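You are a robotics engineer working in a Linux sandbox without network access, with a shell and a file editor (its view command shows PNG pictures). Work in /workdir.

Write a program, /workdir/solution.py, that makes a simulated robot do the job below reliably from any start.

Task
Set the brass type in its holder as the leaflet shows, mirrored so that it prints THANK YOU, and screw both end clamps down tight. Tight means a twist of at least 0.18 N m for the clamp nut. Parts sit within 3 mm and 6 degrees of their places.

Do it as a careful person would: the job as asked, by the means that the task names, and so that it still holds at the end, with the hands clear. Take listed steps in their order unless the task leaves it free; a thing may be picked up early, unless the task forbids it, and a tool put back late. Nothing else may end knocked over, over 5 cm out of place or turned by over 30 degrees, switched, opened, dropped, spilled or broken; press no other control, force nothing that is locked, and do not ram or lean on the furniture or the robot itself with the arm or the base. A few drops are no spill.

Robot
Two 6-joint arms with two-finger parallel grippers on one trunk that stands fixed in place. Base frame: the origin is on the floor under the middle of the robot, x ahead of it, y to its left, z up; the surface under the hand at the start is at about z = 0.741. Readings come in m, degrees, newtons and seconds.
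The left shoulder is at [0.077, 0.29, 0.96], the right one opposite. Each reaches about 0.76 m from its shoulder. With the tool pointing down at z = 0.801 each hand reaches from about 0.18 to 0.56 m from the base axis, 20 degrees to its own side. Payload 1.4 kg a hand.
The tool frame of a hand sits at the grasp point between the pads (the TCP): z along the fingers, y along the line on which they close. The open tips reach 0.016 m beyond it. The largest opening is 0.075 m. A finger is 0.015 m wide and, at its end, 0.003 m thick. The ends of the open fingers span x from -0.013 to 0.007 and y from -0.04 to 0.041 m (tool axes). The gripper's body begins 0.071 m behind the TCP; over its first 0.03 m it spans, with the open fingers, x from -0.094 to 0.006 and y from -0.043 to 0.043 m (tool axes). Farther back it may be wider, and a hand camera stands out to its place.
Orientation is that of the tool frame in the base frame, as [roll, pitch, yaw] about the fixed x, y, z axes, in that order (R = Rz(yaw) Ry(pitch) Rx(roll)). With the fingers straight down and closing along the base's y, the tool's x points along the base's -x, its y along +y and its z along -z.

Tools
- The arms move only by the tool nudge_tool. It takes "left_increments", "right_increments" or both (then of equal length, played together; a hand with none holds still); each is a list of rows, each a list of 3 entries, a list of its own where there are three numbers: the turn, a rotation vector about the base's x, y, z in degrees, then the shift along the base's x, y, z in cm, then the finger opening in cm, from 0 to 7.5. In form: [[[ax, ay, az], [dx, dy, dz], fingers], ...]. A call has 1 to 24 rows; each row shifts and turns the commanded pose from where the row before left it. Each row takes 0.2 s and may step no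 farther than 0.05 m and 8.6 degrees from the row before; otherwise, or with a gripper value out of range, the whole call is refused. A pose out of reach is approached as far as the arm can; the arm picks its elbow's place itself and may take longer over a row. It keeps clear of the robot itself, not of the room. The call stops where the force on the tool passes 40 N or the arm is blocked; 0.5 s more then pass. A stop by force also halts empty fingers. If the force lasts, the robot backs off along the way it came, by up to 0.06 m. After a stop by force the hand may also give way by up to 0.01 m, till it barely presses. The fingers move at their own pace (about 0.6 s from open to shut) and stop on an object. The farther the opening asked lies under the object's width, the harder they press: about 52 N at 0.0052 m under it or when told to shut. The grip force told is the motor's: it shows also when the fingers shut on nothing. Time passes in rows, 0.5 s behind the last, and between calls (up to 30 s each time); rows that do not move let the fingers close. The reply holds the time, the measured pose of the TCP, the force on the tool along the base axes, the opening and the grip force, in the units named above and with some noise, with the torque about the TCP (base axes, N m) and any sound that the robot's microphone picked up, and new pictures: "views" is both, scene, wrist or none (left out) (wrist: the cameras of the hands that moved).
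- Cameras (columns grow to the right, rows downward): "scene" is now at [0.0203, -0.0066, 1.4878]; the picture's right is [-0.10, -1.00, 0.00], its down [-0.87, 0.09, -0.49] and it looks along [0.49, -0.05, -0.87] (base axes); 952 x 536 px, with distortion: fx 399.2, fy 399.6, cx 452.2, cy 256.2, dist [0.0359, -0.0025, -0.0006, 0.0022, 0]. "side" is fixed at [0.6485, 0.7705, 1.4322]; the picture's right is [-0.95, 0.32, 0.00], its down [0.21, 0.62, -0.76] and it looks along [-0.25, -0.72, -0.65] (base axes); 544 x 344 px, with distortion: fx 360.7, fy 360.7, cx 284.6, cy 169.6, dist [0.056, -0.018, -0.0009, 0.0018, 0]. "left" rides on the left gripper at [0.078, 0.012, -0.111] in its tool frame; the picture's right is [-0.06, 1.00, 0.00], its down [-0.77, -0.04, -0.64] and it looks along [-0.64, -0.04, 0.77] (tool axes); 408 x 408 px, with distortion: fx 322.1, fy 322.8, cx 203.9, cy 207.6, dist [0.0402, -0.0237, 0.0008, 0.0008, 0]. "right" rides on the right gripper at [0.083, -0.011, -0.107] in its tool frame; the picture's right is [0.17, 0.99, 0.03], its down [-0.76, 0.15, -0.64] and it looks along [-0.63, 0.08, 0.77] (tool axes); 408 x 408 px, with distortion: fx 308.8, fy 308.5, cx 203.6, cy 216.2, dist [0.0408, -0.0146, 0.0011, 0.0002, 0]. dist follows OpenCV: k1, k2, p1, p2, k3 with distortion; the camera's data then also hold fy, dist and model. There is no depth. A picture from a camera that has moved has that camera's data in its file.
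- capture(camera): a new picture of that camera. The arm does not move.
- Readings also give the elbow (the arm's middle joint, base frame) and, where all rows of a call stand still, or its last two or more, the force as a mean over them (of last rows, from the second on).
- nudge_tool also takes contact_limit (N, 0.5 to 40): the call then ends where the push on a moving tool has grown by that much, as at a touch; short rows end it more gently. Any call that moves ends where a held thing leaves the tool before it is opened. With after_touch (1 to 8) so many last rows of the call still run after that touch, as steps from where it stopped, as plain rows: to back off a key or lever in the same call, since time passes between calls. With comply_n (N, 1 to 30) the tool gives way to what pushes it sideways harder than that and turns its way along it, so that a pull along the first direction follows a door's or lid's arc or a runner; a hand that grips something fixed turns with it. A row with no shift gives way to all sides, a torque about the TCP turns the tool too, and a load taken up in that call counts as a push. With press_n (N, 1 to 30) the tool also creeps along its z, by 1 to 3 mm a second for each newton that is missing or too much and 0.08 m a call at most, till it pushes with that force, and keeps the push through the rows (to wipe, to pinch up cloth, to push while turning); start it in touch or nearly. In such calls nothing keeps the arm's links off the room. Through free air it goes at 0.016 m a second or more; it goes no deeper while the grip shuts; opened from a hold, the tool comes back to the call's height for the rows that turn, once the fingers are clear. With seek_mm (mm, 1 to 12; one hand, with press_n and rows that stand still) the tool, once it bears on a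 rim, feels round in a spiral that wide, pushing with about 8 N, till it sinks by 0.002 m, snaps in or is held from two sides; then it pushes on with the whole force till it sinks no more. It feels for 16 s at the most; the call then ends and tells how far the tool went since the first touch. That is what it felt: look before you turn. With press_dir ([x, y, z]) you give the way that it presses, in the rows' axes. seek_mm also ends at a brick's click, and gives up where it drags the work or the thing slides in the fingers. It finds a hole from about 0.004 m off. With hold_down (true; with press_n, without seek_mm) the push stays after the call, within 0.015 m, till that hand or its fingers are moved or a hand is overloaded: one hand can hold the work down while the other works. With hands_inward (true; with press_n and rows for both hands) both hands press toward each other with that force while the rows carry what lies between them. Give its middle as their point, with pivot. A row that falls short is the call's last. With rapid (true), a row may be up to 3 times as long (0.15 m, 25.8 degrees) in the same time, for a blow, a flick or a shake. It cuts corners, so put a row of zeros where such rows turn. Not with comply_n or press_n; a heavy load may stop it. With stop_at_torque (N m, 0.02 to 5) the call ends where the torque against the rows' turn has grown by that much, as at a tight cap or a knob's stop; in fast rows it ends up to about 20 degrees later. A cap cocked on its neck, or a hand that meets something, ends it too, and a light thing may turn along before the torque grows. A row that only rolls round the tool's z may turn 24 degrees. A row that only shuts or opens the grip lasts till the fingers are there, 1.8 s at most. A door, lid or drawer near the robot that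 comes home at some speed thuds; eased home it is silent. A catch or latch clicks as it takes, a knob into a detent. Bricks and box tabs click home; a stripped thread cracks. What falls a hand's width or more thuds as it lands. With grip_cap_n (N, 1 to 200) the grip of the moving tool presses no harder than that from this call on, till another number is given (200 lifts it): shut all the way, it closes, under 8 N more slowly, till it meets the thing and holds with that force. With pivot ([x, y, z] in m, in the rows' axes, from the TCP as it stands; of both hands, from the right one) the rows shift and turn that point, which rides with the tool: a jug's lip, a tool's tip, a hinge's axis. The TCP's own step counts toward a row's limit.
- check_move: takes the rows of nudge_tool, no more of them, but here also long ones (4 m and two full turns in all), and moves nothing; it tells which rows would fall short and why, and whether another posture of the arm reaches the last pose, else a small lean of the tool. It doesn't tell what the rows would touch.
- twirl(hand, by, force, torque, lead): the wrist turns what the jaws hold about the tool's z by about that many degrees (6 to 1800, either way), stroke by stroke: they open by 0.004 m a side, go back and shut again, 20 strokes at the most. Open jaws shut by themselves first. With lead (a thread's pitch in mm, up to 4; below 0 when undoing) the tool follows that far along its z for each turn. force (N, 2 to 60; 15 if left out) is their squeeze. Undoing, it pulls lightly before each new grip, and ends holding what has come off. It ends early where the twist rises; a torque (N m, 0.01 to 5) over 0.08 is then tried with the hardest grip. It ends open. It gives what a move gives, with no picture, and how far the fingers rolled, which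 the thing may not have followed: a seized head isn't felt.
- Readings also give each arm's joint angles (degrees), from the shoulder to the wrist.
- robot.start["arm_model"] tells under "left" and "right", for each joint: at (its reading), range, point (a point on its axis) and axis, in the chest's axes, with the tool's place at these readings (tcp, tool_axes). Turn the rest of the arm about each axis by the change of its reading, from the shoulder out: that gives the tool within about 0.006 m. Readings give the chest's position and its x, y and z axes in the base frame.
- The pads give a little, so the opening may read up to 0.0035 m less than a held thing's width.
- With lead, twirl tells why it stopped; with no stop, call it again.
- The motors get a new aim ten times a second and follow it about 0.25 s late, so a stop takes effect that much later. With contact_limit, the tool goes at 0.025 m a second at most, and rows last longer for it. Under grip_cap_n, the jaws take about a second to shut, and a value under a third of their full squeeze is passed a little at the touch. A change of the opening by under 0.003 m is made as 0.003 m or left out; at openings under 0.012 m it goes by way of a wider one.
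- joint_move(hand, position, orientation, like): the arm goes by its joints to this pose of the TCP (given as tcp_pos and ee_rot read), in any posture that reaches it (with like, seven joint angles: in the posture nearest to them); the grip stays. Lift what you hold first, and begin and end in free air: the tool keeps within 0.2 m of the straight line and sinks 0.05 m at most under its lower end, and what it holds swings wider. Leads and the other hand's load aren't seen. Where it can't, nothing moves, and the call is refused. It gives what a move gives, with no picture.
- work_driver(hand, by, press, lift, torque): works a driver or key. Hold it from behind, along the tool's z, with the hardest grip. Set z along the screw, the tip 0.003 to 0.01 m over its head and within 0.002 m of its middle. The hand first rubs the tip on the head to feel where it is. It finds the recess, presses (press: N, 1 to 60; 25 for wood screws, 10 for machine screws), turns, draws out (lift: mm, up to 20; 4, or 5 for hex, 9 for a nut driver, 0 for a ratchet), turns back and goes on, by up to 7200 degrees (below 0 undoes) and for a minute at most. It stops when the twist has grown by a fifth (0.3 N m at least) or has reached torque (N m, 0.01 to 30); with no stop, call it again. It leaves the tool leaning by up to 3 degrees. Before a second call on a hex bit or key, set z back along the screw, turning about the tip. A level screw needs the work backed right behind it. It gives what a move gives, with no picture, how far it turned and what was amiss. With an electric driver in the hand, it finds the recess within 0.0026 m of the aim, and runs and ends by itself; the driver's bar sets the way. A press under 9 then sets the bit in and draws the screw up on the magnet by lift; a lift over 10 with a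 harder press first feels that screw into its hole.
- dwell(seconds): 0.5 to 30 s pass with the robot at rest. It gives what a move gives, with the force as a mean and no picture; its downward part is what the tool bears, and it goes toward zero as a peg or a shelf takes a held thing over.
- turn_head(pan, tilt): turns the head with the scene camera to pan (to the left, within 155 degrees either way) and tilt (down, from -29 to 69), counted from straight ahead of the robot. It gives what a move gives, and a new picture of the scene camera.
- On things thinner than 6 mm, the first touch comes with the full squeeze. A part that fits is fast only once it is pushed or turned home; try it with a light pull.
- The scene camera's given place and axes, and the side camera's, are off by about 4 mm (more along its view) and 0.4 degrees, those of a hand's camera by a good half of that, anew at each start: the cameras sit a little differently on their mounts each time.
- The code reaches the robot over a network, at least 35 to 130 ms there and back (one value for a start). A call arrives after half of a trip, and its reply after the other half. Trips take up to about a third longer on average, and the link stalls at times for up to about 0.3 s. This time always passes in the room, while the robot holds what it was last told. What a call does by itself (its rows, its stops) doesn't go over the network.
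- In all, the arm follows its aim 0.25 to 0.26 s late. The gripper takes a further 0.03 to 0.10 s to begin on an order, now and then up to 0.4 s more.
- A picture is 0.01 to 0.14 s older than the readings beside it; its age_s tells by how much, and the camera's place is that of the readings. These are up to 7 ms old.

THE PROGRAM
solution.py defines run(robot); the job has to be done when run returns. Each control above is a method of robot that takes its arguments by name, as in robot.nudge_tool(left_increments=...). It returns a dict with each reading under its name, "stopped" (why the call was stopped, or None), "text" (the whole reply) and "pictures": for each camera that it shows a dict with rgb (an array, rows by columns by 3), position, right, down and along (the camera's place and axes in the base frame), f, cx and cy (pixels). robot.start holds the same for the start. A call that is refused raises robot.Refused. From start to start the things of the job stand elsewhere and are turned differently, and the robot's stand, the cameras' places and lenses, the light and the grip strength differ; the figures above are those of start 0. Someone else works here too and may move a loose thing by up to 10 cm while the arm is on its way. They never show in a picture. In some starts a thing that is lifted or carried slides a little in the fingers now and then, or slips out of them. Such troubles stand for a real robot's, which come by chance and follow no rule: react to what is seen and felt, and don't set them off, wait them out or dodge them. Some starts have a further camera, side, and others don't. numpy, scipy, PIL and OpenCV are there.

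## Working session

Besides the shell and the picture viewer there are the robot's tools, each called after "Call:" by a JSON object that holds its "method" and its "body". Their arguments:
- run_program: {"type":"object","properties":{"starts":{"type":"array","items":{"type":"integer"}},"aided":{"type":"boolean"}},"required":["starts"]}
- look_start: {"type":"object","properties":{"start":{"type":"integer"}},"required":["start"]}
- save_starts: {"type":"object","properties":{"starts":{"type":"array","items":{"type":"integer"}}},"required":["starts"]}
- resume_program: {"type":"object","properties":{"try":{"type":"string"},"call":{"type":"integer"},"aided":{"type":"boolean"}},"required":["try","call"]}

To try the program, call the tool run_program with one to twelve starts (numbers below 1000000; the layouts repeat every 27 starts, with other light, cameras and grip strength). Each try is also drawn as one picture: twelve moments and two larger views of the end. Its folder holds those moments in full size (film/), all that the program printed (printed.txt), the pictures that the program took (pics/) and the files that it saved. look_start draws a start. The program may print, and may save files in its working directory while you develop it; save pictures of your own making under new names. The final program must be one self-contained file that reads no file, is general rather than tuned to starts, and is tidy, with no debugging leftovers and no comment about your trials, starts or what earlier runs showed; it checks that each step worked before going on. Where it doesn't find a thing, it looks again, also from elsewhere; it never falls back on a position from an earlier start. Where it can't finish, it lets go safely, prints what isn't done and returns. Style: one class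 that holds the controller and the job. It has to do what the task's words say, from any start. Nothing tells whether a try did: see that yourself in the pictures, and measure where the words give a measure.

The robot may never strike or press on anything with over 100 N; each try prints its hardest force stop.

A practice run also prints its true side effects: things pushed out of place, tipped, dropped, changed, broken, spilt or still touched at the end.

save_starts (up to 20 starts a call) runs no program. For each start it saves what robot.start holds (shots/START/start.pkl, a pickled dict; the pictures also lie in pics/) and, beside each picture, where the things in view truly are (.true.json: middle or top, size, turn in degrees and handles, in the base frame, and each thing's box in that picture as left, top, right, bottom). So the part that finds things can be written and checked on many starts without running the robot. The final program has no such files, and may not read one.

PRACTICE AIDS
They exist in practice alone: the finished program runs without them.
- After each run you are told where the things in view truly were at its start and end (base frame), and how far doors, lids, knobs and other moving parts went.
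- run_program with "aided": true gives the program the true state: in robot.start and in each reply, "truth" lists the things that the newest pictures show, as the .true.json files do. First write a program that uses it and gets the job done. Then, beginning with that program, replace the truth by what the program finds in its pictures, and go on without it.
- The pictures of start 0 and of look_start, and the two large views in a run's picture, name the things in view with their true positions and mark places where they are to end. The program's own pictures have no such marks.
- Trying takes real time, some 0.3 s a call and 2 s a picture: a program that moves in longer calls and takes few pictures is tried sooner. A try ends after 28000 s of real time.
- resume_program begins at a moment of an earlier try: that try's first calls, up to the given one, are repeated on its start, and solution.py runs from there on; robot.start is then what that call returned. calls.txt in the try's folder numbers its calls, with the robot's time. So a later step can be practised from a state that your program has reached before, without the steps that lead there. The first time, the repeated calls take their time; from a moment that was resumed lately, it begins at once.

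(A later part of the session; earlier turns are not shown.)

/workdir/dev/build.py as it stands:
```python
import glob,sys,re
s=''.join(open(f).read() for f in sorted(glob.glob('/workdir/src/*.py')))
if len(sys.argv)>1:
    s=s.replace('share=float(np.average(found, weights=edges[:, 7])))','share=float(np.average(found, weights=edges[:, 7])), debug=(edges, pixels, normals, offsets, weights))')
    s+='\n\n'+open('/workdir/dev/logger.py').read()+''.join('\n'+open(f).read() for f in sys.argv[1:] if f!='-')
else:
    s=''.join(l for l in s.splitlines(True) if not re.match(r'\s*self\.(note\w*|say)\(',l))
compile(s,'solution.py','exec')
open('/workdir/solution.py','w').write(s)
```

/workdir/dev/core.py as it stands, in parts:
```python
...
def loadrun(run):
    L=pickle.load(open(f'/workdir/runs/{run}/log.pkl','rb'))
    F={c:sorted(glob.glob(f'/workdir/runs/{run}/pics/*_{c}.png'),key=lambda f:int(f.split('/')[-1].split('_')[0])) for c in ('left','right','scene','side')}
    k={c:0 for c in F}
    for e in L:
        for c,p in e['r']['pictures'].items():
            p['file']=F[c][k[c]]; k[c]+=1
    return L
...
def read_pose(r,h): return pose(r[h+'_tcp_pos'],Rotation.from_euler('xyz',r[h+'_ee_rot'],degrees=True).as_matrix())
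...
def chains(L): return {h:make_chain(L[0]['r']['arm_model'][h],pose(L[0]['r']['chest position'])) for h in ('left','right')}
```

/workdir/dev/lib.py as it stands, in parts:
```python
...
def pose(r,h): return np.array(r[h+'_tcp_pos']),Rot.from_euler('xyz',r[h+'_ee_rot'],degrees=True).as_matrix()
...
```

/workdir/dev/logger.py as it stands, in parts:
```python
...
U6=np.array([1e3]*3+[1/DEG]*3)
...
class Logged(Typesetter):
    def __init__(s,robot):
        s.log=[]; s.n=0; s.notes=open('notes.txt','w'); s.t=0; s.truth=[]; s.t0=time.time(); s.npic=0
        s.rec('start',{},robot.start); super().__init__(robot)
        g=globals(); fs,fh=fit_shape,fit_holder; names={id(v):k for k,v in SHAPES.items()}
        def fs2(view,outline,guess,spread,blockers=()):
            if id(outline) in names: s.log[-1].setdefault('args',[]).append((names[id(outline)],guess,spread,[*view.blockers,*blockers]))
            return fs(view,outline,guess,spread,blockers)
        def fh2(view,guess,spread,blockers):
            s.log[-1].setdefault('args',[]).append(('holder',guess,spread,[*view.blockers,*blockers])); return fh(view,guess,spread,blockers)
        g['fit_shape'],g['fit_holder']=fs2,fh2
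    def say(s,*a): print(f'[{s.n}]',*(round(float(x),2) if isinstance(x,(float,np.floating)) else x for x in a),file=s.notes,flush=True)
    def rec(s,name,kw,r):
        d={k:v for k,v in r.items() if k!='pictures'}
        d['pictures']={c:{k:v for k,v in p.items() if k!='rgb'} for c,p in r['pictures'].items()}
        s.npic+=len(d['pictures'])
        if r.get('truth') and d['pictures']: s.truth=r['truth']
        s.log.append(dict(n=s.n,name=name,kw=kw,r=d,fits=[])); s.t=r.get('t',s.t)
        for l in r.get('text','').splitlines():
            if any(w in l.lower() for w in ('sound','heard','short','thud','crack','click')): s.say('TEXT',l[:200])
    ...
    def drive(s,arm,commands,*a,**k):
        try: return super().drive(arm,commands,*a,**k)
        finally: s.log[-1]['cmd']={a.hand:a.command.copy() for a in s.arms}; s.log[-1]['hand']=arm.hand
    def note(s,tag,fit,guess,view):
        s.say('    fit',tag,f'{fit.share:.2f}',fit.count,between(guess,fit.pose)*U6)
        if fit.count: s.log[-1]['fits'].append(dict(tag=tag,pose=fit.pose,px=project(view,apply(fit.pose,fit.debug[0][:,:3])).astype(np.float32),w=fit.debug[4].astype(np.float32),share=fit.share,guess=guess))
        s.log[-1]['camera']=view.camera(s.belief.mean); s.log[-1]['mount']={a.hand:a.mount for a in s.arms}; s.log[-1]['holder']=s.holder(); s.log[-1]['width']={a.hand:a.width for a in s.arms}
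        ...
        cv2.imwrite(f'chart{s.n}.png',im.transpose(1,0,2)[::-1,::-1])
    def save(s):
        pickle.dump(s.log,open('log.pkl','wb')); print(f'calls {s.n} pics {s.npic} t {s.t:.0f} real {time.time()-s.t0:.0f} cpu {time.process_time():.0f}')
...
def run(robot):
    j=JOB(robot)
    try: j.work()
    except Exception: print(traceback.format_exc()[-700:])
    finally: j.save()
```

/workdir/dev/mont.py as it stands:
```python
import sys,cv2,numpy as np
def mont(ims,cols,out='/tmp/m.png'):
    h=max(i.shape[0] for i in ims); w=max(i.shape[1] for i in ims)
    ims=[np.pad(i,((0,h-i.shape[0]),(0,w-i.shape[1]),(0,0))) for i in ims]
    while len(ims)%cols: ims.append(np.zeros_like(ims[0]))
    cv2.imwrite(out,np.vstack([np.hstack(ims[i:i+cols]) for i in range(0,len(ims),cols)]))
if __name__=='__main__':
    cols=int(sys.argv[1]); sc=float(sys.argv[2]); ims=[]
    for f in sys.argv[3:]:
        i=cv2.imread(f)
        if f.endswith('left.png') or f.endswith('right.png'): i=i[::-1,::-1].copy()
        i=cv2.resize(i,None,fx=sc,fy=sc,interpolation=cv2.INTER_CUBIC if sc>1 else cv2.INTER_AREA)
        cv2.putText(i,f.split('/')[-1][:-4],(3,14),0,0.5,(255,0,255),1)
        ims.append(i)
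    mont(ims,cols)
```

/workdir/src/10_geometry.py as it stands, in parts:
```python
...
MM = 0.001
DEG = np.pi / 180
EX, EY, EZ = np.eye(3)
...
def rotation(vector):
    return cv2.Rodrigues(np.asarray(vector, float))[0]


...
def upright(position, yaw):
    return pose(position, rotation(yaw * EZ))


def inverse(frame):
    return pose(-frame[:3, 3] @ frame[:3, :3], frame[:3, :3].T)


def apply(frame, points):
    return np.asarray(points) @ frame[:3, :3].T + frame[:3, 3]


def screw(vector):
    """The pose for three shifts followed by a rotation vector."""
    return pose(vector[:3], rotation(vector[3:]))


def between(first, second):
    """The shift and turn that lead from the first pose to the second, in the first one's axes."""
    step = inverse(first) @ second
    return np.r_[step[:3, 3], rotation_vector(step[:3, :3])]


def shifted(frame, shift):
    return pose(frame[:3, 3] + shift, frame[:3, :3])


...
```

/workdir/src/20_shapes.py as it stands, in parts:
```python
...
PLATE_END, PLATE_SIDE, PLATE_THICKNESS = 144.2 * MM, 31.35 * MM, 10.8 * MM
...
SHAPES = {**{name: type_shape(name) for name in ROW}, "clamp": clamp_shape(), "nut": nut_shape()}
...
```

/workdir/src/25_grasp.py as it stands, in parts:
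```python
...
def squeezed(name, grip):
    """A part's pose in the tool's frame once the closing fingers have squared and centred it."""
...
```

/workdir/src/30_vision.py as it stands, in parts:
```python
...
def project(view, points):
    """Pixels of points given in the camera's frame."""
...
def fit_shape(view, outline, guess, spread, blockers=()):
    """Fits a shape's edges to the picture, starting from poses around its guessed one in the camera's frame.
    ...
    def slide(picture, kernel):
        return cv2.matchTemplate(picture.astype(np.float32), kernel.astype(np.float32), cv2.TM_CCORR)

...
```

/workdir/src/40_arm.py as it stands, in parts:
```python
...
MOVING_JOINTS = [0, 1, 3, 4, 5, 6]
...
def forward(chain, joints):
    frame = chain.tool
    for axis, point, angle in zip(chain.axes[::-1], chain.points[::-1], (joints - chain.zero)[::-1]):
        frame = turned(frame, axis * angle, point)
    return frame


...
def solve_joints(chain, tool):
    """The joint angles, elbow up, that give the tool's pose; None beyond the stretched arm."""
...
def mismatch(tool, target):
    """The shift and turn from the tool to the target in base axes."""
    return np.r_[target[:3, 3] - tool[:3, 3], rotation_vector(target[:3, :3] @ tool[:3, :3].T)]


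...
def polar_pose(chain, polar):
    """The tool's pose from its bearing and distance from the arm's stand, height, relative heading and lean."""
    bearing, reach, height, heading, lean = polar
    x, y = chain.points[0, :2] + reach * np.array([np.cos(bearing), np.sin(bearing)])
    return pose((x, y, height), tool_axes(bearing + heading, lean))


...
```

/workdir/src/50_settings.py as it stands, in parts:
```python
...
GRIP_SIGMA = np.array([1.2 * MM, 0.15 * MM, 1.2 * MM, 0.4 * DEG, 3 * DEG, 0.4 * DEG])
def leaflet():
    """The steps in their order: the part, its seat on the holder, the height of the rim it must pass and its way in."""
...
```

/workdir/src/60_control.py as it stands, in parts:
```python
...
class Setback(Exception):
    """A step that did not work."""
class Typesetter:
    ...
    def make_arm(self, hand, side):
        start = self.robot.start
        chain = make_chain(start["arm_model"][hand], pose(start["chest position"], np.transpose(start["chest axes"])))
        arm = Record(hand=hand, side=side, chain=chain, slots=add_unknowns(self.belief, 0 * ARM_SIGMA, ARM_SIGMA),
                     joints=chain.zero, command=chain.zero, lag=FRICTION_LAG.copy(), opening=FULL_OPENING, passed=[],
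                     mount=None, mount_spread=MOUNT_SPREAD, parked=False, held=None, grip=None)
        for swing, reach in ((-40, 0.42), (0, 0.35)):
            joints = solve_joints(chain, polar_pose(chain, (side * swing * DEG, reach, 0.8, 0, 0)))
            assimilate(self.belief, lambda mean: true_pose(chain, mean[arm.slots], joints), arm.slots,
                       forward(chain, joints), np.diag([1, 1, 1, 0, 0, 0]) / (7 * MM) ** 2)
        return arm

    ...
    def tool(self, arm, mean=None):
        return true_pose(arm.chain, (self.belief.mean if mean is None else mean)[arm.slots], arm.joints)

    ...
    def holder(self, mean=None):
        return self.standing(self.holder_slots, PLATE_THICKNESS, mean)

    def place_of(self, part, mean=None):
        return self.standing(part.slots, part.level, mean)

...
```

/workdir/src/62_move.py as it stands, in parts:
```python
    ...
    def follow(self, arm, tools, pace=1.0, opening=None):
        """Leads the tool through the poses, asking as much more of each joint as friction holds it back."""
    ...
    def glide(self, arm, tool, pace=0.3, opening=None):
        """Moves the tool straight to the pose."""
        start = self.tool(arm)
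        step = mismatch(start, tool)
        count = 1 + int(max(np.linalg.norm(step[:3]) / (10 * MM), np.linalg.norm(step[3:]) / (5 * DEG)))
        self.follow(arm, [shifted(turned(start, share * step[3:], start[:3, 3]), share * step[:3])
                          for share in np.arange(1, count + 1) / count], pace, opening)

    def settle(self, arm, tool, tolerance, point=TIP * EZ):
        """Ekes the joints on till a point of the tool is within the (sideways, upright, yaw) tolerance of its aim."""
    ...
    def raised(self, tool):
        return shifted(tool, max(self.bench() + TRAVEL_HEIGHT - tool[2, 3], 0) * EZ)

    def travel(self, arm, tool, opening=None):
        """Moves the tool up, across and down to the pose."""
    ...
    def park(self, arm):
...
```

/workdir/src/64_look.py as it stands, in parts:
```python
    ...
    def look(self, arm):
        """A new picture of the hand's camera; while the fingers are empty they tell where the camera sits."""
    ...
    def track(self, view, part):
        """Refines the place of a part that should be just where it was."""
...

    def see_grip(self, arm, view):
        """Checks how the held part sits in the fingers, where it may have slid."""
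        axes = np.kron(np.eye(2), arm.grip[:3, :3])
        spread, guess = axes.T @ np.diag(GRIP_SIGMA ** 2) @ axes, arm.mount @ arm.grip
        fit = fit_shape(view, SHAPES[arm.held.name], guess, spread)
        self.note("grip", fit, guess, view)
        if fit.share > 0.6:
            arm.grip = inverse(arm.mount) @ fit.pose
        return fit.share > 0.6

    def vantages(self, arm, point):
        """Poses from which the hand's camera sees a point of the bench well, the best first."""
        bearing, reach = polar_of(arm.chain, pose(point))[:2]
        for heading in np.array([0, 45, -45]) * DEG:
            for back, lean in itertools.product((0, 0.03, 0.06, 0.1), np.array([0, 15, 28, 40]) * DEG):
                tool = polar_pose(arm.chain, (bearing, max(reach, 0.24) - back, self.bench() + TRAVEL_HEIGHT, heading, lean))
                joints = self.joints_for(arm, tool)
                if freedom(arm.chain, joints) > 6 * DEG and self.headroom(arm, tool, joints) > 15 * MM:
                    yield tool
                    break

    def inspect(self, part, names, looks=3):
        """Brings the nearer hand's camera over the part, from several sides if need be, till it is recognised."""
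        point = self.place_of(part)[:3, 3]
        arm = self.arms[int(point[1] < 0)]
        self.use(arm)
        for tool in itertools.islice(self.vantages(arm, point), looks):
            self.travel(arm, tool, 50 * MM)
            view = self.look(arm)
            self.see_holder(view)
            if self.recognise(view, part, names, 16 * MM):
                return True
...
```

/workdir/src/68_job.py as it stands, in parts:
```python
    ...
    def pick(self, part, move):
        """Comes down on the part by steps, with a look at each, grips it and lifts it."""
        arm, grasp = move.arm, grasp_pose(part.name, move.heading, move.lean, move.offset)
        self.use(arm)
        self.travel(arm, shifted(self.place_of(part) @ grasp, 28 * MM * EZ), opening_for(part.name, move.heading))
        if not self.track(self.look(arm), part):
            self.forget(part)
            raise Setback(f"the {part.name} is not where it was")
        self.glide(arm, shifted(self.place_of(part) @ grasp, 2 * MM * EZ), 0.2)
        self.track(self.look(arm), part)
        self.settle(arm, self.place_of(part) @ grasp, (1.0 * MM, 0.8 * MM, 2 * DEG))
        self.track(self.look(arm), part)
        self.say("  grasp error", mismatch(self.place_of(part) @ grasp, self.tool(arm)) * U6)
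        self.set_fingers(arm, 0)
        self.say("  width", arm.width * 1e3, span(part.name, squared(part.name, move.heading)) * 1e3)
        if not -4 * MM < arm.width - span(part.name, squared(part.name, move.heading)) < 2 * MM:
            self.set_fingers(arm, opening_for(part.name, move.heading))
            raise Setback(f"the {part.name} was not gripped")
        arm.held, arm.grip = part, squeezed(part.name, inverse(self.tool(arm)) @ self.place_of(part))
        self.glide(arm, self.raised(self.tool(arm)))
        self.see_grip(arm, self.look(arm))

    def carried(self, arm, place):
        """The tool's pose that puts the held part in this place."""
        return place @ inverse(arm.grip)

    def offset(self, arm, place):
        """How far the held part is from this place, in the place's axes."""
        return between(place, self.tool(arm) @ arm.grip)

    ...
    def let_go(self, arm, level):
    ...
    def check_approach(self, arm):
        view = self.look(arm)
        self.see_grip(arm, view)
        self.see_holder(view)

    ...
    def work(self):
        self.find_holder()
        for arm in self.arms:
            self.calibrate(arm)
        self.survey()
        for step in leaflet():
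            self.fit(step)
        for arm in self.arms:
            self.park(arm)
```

```bash
cd /workdir/dev && cat > ikfit.py <<'E'
from core import *
np.set_printoptions(precision=2)
def fkj(ch,q):
    M=np.eye(4); A=np.zeros((6,3)); P=np.zeros((6,3))
    for i in range(6):
        A[i]=M[:3,:3]@ch.axes[i]; P[i]=M[:3,:3]@ch.points[i]+M[:3,3]
        R=rotation(ch.axes[i]*(q[i]-ch.zero[i])); M=M@pose(ch.points[i]-R@ch.points[i],R)
    T=M@ch.tool; d=T[:3,3]-P
    return T,np.r_[(A[:,[1,2,0]]*d[:,[2,0,1]]-A[:,[2,0,1]]*d[:,[1,2,0]]).T,A.T]
def data(run,h,a,b):
    L=loadrun(run); ch=chains(L)[h]; D=[]
    for e in L[a:b+1]:
        if e.get('hand')!=h: continue
        C=forward(ch,e['cmd'][h]); rows=[]
        for r in e['kw'][h+'_increments'][::-1]:
            rows.append(C); C=pose(C[:3,3]-np.array(r[1])/100,rotation(-np.array(r[0])*DEG)@C[:3,:3])
        q=.5*np.array(e['r'][h+'_joint angles'])[MOVING_JOINTS]*DEG+.5*solve_joints(ch,read_pose(e['r'],h))
        D.append((C,rows[::-1],q))
    return ch,D
def sim(ch,D,tp,tr,lam,w,al=1,sub=1):
    q=solve_joints(ch,D[0][0]); out=[]; T,J=fkj(ch,q); W=np.r_[1,1,1,w,w,w]
    for C,rows,_ in D:
        for G in rows:
            for it in range(60):
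                e=mismatch(T,G)
                if e[:3]@e[:3]<tp*tp and e[3:]@e[3:]<tr*tr: break
                Jw=J*W[:,None]; q=q+al*Jw.T@np.linalg.solve(Jw@Jw.T+lam*lam*np.eye(6),W*e); T,J=fkj(ch,q)
        out.append(q)
    return np.array(out)
F=np.arange(0,1.01,.025)[:,None]
def bands(Q,D):
    Y=np.array([d[2] for d in D])/DEG; Q=Q/DEG
    x=np.tile(Y[0],(len(F),1)); R=[]
    for q,y in zip(Q,Y): x=np.clip(x,q-F,q+F); R.append(y-x)
    R=np.array(R)[2:]; s=R.std(0); k=s.argmin(0)
    return s.min(0),F[k,0],R.mean(0)[k,range(6)]
if __name__=='__main__':
    ch,D=data('015_start2','right',6,90); D[0]=(D[0][1][-5],D[0][1][-4:],D[0][2]); res=[]
    for p in itertools.product((.5e-3,1e-3,1.5e-3,2e-3,3e-3,4e-3),(.008,.01),(.01,.03,.05,.1,.15,.2,.3),(.1,.2,.3,.5,1)):
        s,f,m=bands(sim(ch,D,*p),D); res.append((np.linalg.norm(s),p,s,f,m))
    res.sort(key=lambda r:r[0])
    for r in res[:10]: print(round(r[0],3),*r[1:])
    print(bands(sim(ch,D,1e-5,1e-4,.001,1),D))
E
time python3 ikfit.py
```

```text
Traceback (most recent call last):
  File "/workdir/dev/ikfit.py", line 38, in <module>
    ch,D=data('015_start2','right',6,90); D[0]=(D[0][1][-5],D[0][1][-4:],D[0][2]); res=[]
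                                                ~~~~~~~^^^^
IndexError: list index out of range

real	0m0.383s
user	0m0.527s
sys	0m0.052s
```

```bash
cd /workdir/dev && sed -i "s/ch,D=data('015_start2','right',6,90); D\[0\]=(D\[0\]\[1\]\[-5\],D\[0\]\[1\]\[-4:\],D\[0\]\[2\])/ch,D=data('015_start2','right',3,90); D[0]=(D[0][1][-5],D[0][1][-4:],D[0][2])/" ikfit.py && time python3 ikfit.py
```

```text
0.293 (0.0005, 0.008, 0.2, 1) [0.03 0.09 0.21 0.13 0.07 0.11] [0.33 0.8  0.28 0.3  0.   0.  ] [-0.01  0.19 -0.1   0.26  0.43 -0.  ]
0.293 (0.0005, 0.01, 0.2, 1) [0.03 0.09 0.21 0.13 0.07 0.11] [0.33 0.8  0.28 0.3  0.   0.  ] [-0.01  0.19 -0.1   0.26  0.43 -0.  ]
0.294 (0.0005, 0.008, 0.3, 1) [0.03 0.09 0.21 0.13 0.07 0.11] [0.35 0.   0.25 0.3  0.   0.  ] [-0.01 -0.61 -0.1   0.27  0.43 -0.  ]
0.294 (0.0005, 0.01, 0.3, 1) [0.03 0.09 0.21 0.13 0.07 0.11] [0.35 0.   0.25 0.3  0.   0.  ] [-0.01 -0.61 -0.1   0.27  0.43 -0.  ]
0.296 (0.0005, 0.01, 0.2, 0.5) [0.03 0.1  0.2  0.13 0.08 0.11] [0.33 0.   0.23 0.28 0.   0.  ] [-0.01 -0.6  -0.1   0.27  0.43 -0.01]
0.296 (0.001, 0.008, 0.01, 0.1) [0.03 0.09 0.22 0.12 0.07 0.11] [0.03 0.78 0.35 0.35 0.   0.  ] [-0.27  0.2  -0.13  0.28  0.43 -0.  ]
0.296 (0.001, 0.01, 0.01, 0.1) [0.03 0.09 0.22 0.12 0.07 0.11] [0.03 0.78 0.35 0.35 0.   0.  ] [-0.27  0.2  -0.13  0.28  0.43 -0.  ]
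0.296 (0.001, 0.008, 0.01, 0.2) [0.03 0.09 0.22 0.12 0.07 0.11] [0.03 0.78 0.38 0.35 0.   0.03] [-0.27  0.19 -0.13  0.27  0.43 -0.02]
0.296 (0.001, 0.01, 0.01, 0.2) [0.03 0.09 0.22 0.12 0.07 0.11] [0.03 0.78 0.38 0.35 0.   0.03] [-0.27  0.19 -0.13  0.27  0.43 -0.02]
0.296 (0.001, 0.008, 0.01, 0.3) [0.03 0.09 0.22 0.12 0.07 0.11] [0.03 0.78 0.38 0.35 0.   0.03] [-0.27  0.19 -0.13  0.27  0.43 -0.02]
(array([0.03, 0.09, 0.23, 0.14, 0.07, 0.12]), array([0.  , 0.  , 0.45, 0.4 , 0.  , 0.35]), array([-0.29, -0.64, -0.08,  0.26,  0.43, -0.13]))
real	0m5.012s
user	0m5.116s
sys	0m0.063s
```

```bash
cd /workdir/dev && cat > plot.py <<'E'
import numpy as np,cv2
def plot(panels,w=1100,h=170,f='/tmp/m.png'):
    out=[]
    for name,curves in panels:
        im=np.full((h,w,3),255,np.uint8); lo=min(np.min(c) for c in curves); hi=max(np.max(c) for c in curves)+1e-9
        for c,col in zip(curves,((255,0,0),(0,0,255),(0,160,0),(0,0,0))):
            p=np.c_[np.linspace(5,w-5,len(c)),h-6-(np.array(c)-lo)/(hi-lo)*(h-12)]
            cv2.polylines(im,[(p*16).astype(np.int32)],False,col,1,cv2.LINE_AA,4)
            for u in p: cv2.circle(im,tuple((u*16).astype(int)),24,col,-1,cv2.LINE_AA,4)
        cv2.putText(im,f'{name} {lo:.2f}..{hi:.2f}',(5,14),0,.45,(0,0,0),1); im[-1]=0; out.append(im)
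    cv2.imwrite(f,np.vstack(out))
E
python3 - <<'E'
from ikfit import *
from plot import plot
L=loadrun('015_start2')[6:]
C=np.array([e['cmd']['right'] for e in L])/DEG; Q=np.array([np.array(e['r']['right_joint angles'])[MOVING_JOINTS] for e in L])
Fo=np.array([e['r']['right_force'] for e in L])
plot([(f'J{j+1}',[C[:,j],Q[:,j]]) for j in range(1,6)]+[('force',Fo.T)],h=150)
print([round(b['r']['t']-a['r']['t'],2) for a,b in zip(L,L[1:])][::4])
E
```

```text
[0.7, 0.8, 0.8, 0.7, 1.0, 0.7, 0.8, 0.8, 0.8, 0.8, 0.8, 0.8, 0.7, 0.8, 0.7, 0.8, 0.8, 0.7, 0.7, 0.8]
```

View /tmp/m.png

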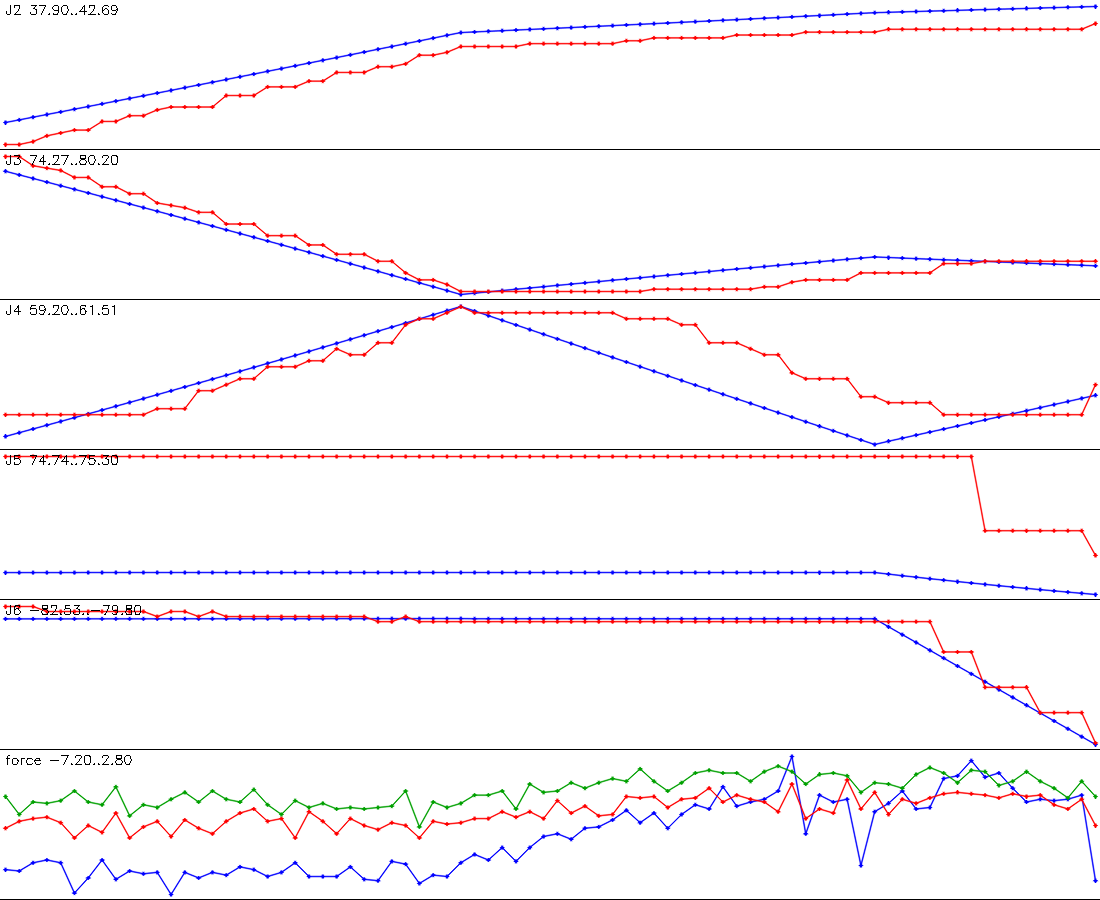

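```bash
cd /workdir && cat > dev/e5.py <<'E'
class E5(Logged):
    def work(s):
        arm=s.arms[1]
        for a in s.arms: s.park(a)
        base=polar_pose(arm.chain,(20*DEG,.44,0.86,80*DEG,15*DEG))
        s.follow(arm,[base])
        for variant in range(4):
            rng=np.random.default_rng(1)
            for k in range(20):
                q=solve_joints(arm.chain,shifted(base,rng.uniform(-1,1,3)*0.010)@screw(np.r_[0,0,0,rng.uniform(-1,1,3)*1.5*DEG]))
                u=np.linspace(0,1,11)[1:]; u=1-(1-u)**3*(1+3*u)
                c=np.array([arm.command+x*(q-arm.command) for x in u])
                if variant==1: c[-2,5]+=1.2*DEG
                if variant==2: c[::2,5]+=1.2*DEG
                if variant==3: c[::2,0]+=.2*DEG
                s.drive(arm,list(c))
JOB=E5
E
python3 dev/build.py dev/e5.py
cat > dev/t_var.py <<'E'
from core import *
np.set_printoptions(precision=2)
L=loadrun(sys.argv[1]); h='right'; E=[e for e in L if e.get('hand')==h]; N=int(sys.argv[2]); K=int(sys.argv[3]); E=E[-N*K-1:]
Q=np.array([np.array(e['r'][h+'_joint angles'])[MOVING_JOINTS] for e in E]); C=np.array([e['cmd'][h] for e in E])/DEG
d=np.diff(Q,axis=0); lag=(C-Q)[1:]
for v in range(K):
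    s=slice(v*N,v*N+N); print('variant',v)
    for sg in (1,-1): print('  ',' | '.join('%5.2f +-%4.2f (%2d)'%(x.mean(),x.std(),len(x)) for j in range(6) for x in [lag[s][sg*d[s,j]>.35,j]]))
E
```

```text
(no output)
```

Call:
{"method": "run_program", "body": {"starts": [2], "aided": true}}

```text
start 2: the program ran to its end; ended at 213 s after 83 calls; force stops 0; side effects: none; picture: runs/016_start2/film.png
truly, at the start (base frame, m): letter t type middle [0.328, -0.044, 0.753], turned 154.0 degrees; letter h type middle [0.581, 0.067, 0.753], turned 82.0 degrees; letter a type middle [0.425, -0.025, 0.753], turned -116.0 degrees; letter n type middle [0.61, -0.333, 0.753], turned -32.0 degrees; letter k type middle [0.437, -0.252, 0.753], turned -79.0 degrees; heart type middle [0.556, -0.146, 0.753], turned 53.0 degrees; letter y type middle [0.403, 0.05, 0.753], turned -108.0 degrees; letter o type middle [0.335, 0.004, 0.753], turned 135.0 degrees; letter u type middle [0.625, -0.171, 0.753], turned 36.0 degrees; end clamp middle [0.348, -0.296, 0.747], turned 103.0 degrees; end clamp middle [0.505, 0.29, 0.747], turned 108.0 degrees; clamp nut middle [0.607, -0.396, 0.747], turned 67.0 degrees; clamp nut middle [0.529, -0.283, 0.747], turned -168.0 degrees
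truly, at the end (base frame, m): letter t type middle [0.328, -0.044, 0.753], turned 154.0 degrees; letter h type middle [0.581, 0.067, 0.753], turned 82.0 degrees; letter a type middle [0.425, -0.025, 0.753], turned -116.0 degrees; letter n type middle [0.61, -0.333, 0.753], turned -32.0 degrees; letter k type middle [0.437, -0.252, 0.753], turned -79.0 degrees; heart type middle [0.556, -0.146, 0.753], turned 53.0 degrees; letter y type middle [0.403, 0.05, 0.753], turned -108.0 degrees; letter o type middle [0.335, 0.004, 0.753], turned 135.0 degrees; letter u type middle [0.625, -0.171, 0.753], turned 36.0 degrees; end clamp middle [0.348, -0.296, 0.747], turned 103.0 degrees; end clamp middle [0.505, 0.29, 0.747], turned 108.0 degrees; clamp nut middle [0.607, -0.396, 0.747], turned 67.0 degrees; clamp nut middle [0.529, -0.283, 0.747], turned -168.0 degrees; proof card middle [0.767, -0.226, 0.848], turned -94.0 degrees
calls 83 pics 4 t 213 real 114 cpu 1
```

```bash
cd /workdir/dev && python3 t_var.py 016_start2 20 4
```

```text
variant 0
    0.24 +-0.06 ( 6) |  0.87 +-0.21 ( 5) |  0.33 +-0.45 (11) |  0.40 +-0.10 ( 7) |  0.27 +-0.12 ( 4) |  0.34 +-0.19 ( 6)
   -0.26 +-0.08 ( 7) | -1.15 +-0.22 ( 6) | -0.67 +-0.22 ( 5) | -0.46 +-0.29 ( 8) | -0.54 +-0.12 ( 6) | -0.39 +-0.23 ( 8)
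variant 1
    0.18 +-0.09 ( 7) |  0.59 +-0.16 ( 5) |  0.50 +-0.23 ( 9) |  0.24 +-0.27 ( 8) |  0.17 +-0.06 ( 6) | -0.28 +-0.16 ( 9)
   -0.28 +-0.06 ( 8) | -1.14 +-0.18 ( 9) | -0.33 +-0.31 ( 6) | -0.38 +-0.21 ( 9) | -0.39 +-0.07 ( 5) | -0.41 +-0.12 ( 8)
variant 2
    0.20 +-0.08 ( 5) |  0.53 +-0.14 ( 5) |  0.42 +-0.15 (10) |  0.16 +-0.24 ( 9) |  0.10 +-0.10 ( 6) | -0.31 +-0.11 ( 8)
   -0.26 +-0.07 ( 7) | -1.10 +-0.09 ( 8) | -0.25 +-0.32 ( 6) | -0.24 +-0.14 ( 9) | -0.37 +-0.13 ( 6) | -0.33 +-0.13 ( 8)
variant 3
    0.09 +-0.11 ( 7) |  0.67 +-0.13 ( 5) |  0.60 +-0.18 ( 9) |  0.41 +-0.28 ( 7) |  0.34 +-0.08 ( 5) |  0.06 +-0.10 ( 6)
   -0.37 +-0.06 ( 8) | -1.26 +-0.11 ( 8) | -0.26 +-0.57 ( 7) | -0.45 +-0.20 ( 7) | -0.53 +-0.11 ( 7) | -0.37 +-0.17 ( 6)
```

```bash
cd /workdir && cat > dev/e5.py <<'E'
class E5(Logged):
    def work(s):
        arm=s.arms[1]
        for a in s.arms: s.park(a)
        base=polar_pose(arm.chain,(20*DEG,.44,0.86,80*DEG,15*DEG))
        s.follow(arm,[base])
        for d,n in (((0,0,0,.08,.08,0),22),((0,0,0,-.08,-.08,0),22),((0,0,.08,0,0,0),22),((0,0,-.08,0,0,0),22),((0,.06,0,0,0,0),16)):
            for k in range(n):
                q=arm.command+np.array(d)*DEG
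                s.drive(arm,[q+np.r_[0,0,0,0,0,1.2*DEG],q])
JOB=E5
E
python3 dev/build.py dev/e5.py
cat > dev/t_plot.py <<'E'
from ikfit import *
from plot import plot
L=[e for e in loadrun(sys.argv[1])[3:] if 'cmd' in e]
C=np.array([e['cmd']['right'] for e in L])/DEG; Q=np.array([np.array(e['r']['right_joint angles'])[MOVING_JOINTS] for e in L])
Fo=np.array([e['r']['right_force'] for e in L])
plot([(f'J{j+1}',[C[:,j],Q[:,j]]) for j in range(1,6)]+[('force',Fo.T)],h=140)
E
```

```text
(no output)
```

Call:
{"method": "run_program", "body": {"starts": [2], "aided": true}}

```text
start 2: the program ran to its end; ended at 109 s after 107 calls; force stops 0; side effects: none; picture: runs/017_start2/film.png
truly, at the start (base frame, m): letter t type middle [0.328, -0.044, 0.753], turned 154.0 degrees; letter h type middle [0.581, 0.067, 0.753], turned 82.0 degrees; letter a type middle [0.425, -0.025, 0.753], turned -116.0 degrees; letter n type middle [0.61, -0.333, 0.753], turned -32.0 degrees; letter k type middle [0.437, -0.252, 0.753], turned -79.0 degrees; heart type middle [0.556, -0.146, 0.753], turned 53.0 degrees; letter y type middle [0.403, 0.05, 0.753], turned -108.0 degrees; letter o type middle [0.335, 0.004, 0.753], turned 135.0 degrees; letter u type middle [0.625, -0.171, 0.753], turned 36.0 degrees; end clamp middle [0.348, -0.296, 0.747], turned 103.0 degrees; end clamp middle [0.505, 0.29, 0.747], turned 108.0 degrees; clamp nut middle [0.607, -0.396, 0.747], turned 67.0 degrees; clamp nut middle [0.529, -0.283, 0.747], turned -168.0 degrees
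truly, at the end (base frame, m): letter t type middle [0.328, -0.044, 0.753], turned 154.0 degrees; letter h type middle [0.581, 0.067, 0.753], turned 82.0 degrees; letter a type middle [0.425, -0.025, 0.753], turned -116.0 degrees; letter n type middle [0.61, -0.333, 0.753], turned -32.0 degrees; letter k type middle [0.437, -0.252, 0.753], turned -79.0 degrees; heart type middle [0.556, -0.146, 0.753], turned 53.0 degrees; letter y type middle [0.403, 0.05, 0.753], turned -108.0 degrees; letter o type middle [0.335, 0.004, 0.753], turned 135.0 degrees; letter u type middle [0.625, -0.171, 0.753], turned 36.0 degrees; end clamp middle [0.348, -0.296, 0.747], turned 103.0 degrees; end clamp middle [0.505, 0.29, 0.747], turned 108.0 degrees; clamp nut middle [0.607, -0.396, 0.747], turned 67.0 degrees; clamp nut middle [0.529, -0.283, 0.747], turned -168.0 degrees; proof card middle [0.767, -0.226, 0.848], turned -94.0 degrees
calls 107 pics 4 t 109 real 61 cpu 1
```

```bash
cd /workdir/dev && python3 t_plot.py 017_start2
```

```text
(no output)
```

View /tmp/m.png

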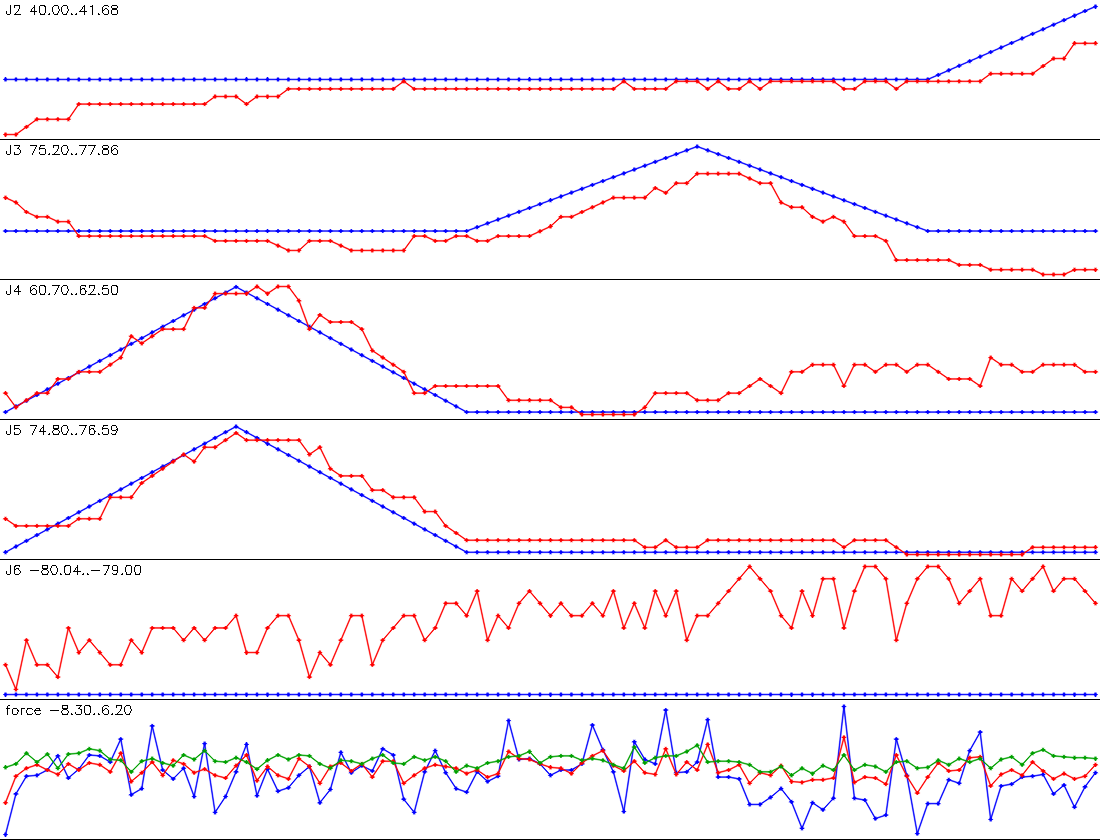

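```bash
cd /workdir && python3 - <<'E'
import re
p='dev/logger.py'; s=open(p).read()
s=s.replace('''    def save(s):''','''    def checkpoint(s,tag):
        keep={k:v for k,v in vars(s).items() if k not in ('robot','log','notes','t0','npic')}
        pickle.dump(keep,open(f'cp{s.n}.pkl','wb')); s.say('CHECKPOINT',tag)
    def restore(s):
        import base64
        vars(s).update(pickle.loads(base64.b64decode(RESUME))); s.log[0]['n']=s.n
    def save(s):''')
s=s.replace("    try: j.work()","    if 'RESUME' in globals(): j.restore()\n    try: j.work()")
s=s.replace("s.rec('start',{},robot.start); super().__init__(robot)","s.rec('start',{},robot.start); s.robot=robot\n        if 'RESUME' not in globals(): super().__init__(robot)")
open(p,'w').write(s)
p='dev/build.py'; s=open(p).read()
s=s.replace("if len(sys.argv)>1:","""res=[a[7:] for a in sys.argv if a.startswith('resume=')]; sys.argv=[a for a in sys.argv if not a.startswith('resume=')]
if res:
    import base64
    run,n=res[0].split(':'); s+='\\nRESUME=%r\\n'%base64.b64encode(open(f'/workdir/runs/{run}/cp{n}.pkl','rb').read())
if len(sys.argv)>1:""").replace("(note\\w*|say)","(note\\w*|say|checkpoint)")
open(p,'w').write(s)

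p='src/64_look.py'; s=open(p).read()
a=s.index('    def see_grip'); b=s.index('    def vantages')
s=s[:a]+'''    def see_grip(self, arm, view):
        """Checks how the held part sits in the fingers; only a clear change from its last look counts as a slide."""
        axes, outline = np.kron(np.eye(2), arm.grip[:3, :3]), SHAPES[arm.held.name]
        fit = fit_shape(view, outline, arm.look, axes.T @ np.diag(GRIP_SIGMA ** 2) @ axes)
        self.note("grip", fit, arm.look, view)
        before, now = (project(view, apply(place, outline.box[1::2])) for place in (arm.look, fit.pose))
        if fit.share > 0.6 and np.linalg.norm(now - before, axis=1).mean() > 1:
            self.say("   SLID", between(arm.look, fit.pose) * U6)
            arm.grip, arm.look = arm.grip @ inverse(arm.look) @ fit.pose, fit.pose
        return fit.share > 0.6

    def learn_grip(self, arm, part):
        """Sees how a part that still stands on its ground sits in the closed fingers."""
        place, outline = self.place_of(part), SHAPES[part.name]
        arm.held, arm.grip = part, squeezed(part.name, inverse(self.tool(arm)) @ place)
        axes, view = np.kron(np.eye(2), arm.grip[:3, :3]), self.look(arm)
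        fit = fit_shape(view, outline, arm.mount @ arm.grip, 4 * axes.T @ np.diag(GRIP_SIGMA ** 2) @ axes)
        self.note("grip", fit, arm.mount @ arm.grip, view)
        arm.look, top = fit.pose, outline.box[1, 2] * EZ
        arm.grip = shifted(arm.grip, apply(inverse(arm.mount) @ fit.pose, top) - apply(arm.grip, top))
        self.ground(arm, place[2, 3])
        return fit.share > 0.6

    def ground(self, arm, height):
        """Moves the held part's estimate along the line of sight, where pictures tell little, to a known height."""
        place = self.tool(arm) @ arm.grip
        sight = apply(place, SHAPES[arm.held.name].box[1, 2] * EZ) - (self.tool(arm) @ inverse(arm.mount))[:3, 3]
        sight[2] = min(sight[2], -0.7 * np.linalg.norm(sight[:2]))
        arm.grip = inverse(self.tool(arm)) @ shifted(place, sight / sight[2] * (height - place[2, 3]))

'''+s[b:]
open(p,'w').write(s)
p='src/60_control.py'; s=open(p).read()
s=s.replace("held=None, grip=None)","held=None, grip=None, look=None)"); open(p,'w').write(s)
p='src/68_job.py'; s=open(p).read()
s=s.replace('''        self.track(self.look(arm), part)
        self.say("  grasp error"''','''        self.say("  grasp error"''')
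s=s.replace('''        arm.held, arm.grip = part, squeezed(part.name, inverse(self.tool(arm)) @ self.place_of(part))
        self.glide(arm, self.raised(self.tool(arm)))
        self.see_grip(arm, self.look(arm))
''','''        self.learn_grip(arm, part)
        self.say("  moved by closing", self.offset(arm, self.place_of(part)) * U6)
        self.glide(arm, self.raised(self.tool(arm)))
        self.checkpoint("holding " + part.name)
''')
s=s.replace('''        for step in leaflet():
            self.fit(step)''','''        for step in leaflet():
            self.checkpoint("step " + step.name)
            self.fit(step)''')
open(p,'w').write(s)
E
cat > dev/e6.py <<'E'
class E6(Logged):
    def insert(s,arm,step,turn):
        def aim(x,y,height): return s.holder() @ shifted(step.seat, (x, y, height)) @ upright(0, turn)
        foot=lambda: arm.grip[:3,3]
        off=lambda: s.offset(arm,aim(0,0,0))*U6
        s.travel(arm, s.carried(arm, aim(0,0, 29 * MM - step.seat[2, 3])))
        s.check_approach(arm)
        s.checkpoint('above')
        s.glide(arm, s.carried(arm, aim(2*MM,2*MM, step.rim + 2 * MM)), 0.15)
        s.check_approach(arm)
        s.settle(arm, s.carried(arm, aim(2*MM,2*MM, step.rim + 1.5 * MM)), (0.6 * MM, 1.5 * MM, 1 * DEG), foot())
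        s.say('settled',off())
        s.glide(arm, s.carried(arm, aim(2*MM,2*MM, step.rim - 4 * MM)), 0.05)
        s.say('landed',off(),arm.force)
        C=forward(arm.chain,arm.command)
        for k in range(40):
            t=(k+np.array([.5,1]))/4
            s.drive(arm,[solve_joints(arm.chain,shifted(C,(1+x)*MM*np.array([np.cos(2*np.pi*x),np.sin(2*np.pi*x),0]))) for x in t])
            s.say('stir',1+t[1],off(),arm.force)
            if off()[2]<step.rim*1e3-3: break
        s.drive(arm,[solve_joints(arm.chain,C)]); s.check_approach(arm); s.say('after',off())
        s.glide(arm, s.carried(arm, aim(0,0,-2*MM)), 0.08); s.check_approach(arm); s.say('down',off())
        s.let_go(arm, PLATE_THICKNESS + step.seat[2, 3]); s.checkpoint('clamp set')
        raise Setback('end')
JOB=E6
E
python3 dev/build.py dev/e6.py
```

```text
(no output)
```

Call:
{"method": "run_program", "body": {"starts": [2], "aided": true}}

```text
start 2: the program ran to its end; ended at 179 s after 129 calls; force stops 0; side effects: none; picture: runs/018_start2/film.png
truly, at the start (base frame, m): letter t type middle [0.328, -0.044, 0.753], turned 154.0 degrees; letter h type middle [0.581, 0.067, 0.753], turned 82.0 degrees; letter a type middle [0.425, -0.025, 0.753], turned -116.0 degrees; letter n type middle [0.61, -0.333, 0.753], turned -32.0 degrees; letter k type middle [0.437, -0.252, 0.753], turned -79.0 degrees; heart type middle [0.556, -0.146, 0.753], turned 53.0 degrees; letter y type middle [0.403, 0.05, 0.753], turned -108.0 degrees; letter o type middle [0.335, 0.004, 0.753], turned 135.0 degrees; letter u type middle [0.625, -0.171, 0.753], turned 36.0 degrees; end clamp middle [0.348, -0.296, 0.747], turned 103.0 degrees; end clamp middle [0.505, 0.29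, 0.747], turned 108.0 degrees; clamp nut middle [0.607, -0.396, 0.747], turned 67.0 degrees; clamp nut middle [0.529, -0.283, 0.747], turned -168.0 degrees
truly, at the end (base frame, m): letter t type middle [0.328, -0.044, 0.753], turned 154.0 degrees; letter h type middle [0.581, 0.067, 0.753], turned 82.0 degrees; letter a type middle [0.425, -0.025, 0.753], turned -116.0 degrees; letter n type middle [0.61, -0.333, 0.753], turned -32.0 degrees; letter k type middle [0.437, -0.252, 0.753], turned -79.0 degrees; heart type middle [0.556, -0.146, 0.753], turned 53.0 degrees; letter y type middle [0.403, 0.05, 0.753], turned -108.0 degrees; letter o type middle [0.335, 0.004, 0.753], turned 135.0 degrees; letter u type middle [0.625, -0.171, 0.753], turned 36.0 degrees; end clamp middle [0.502, -0.152, 0.763], turned -111.0 degrees; end clamp middle [0.505, 0.29, 0.747], turned 108.0 degrees; clamp nut middle [0.607, -0.396, 0.747], turned 67.0 degrees; clamp nut middle [0.529, -0.283, 0.747], turned -168.0 degrees; proof card middle [0.767, -0.226, 0.848], turned -94.0 degrees
Traceback (most recent call last):
  File "solution.py", line 1534, in run
    try: j.work()
         ~~~~~~^^
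  File "solution.py", line 1472, in work
    self.fit(step)
    ~~~~~~~~^^^^^^
  File "solution.py", line 1460, in fit
    self.insert(move.arm, step, move.turn)
    ~~~~~~~~~~~^^^^^^^^^^^^^^^^^^^^^^^^^^^
  File "solution.py", line 1561, in insert
    raise Setback('end')
<run_path>.Setback: end

calls 129 pics 36 t 179 real 151 cpu 9
```

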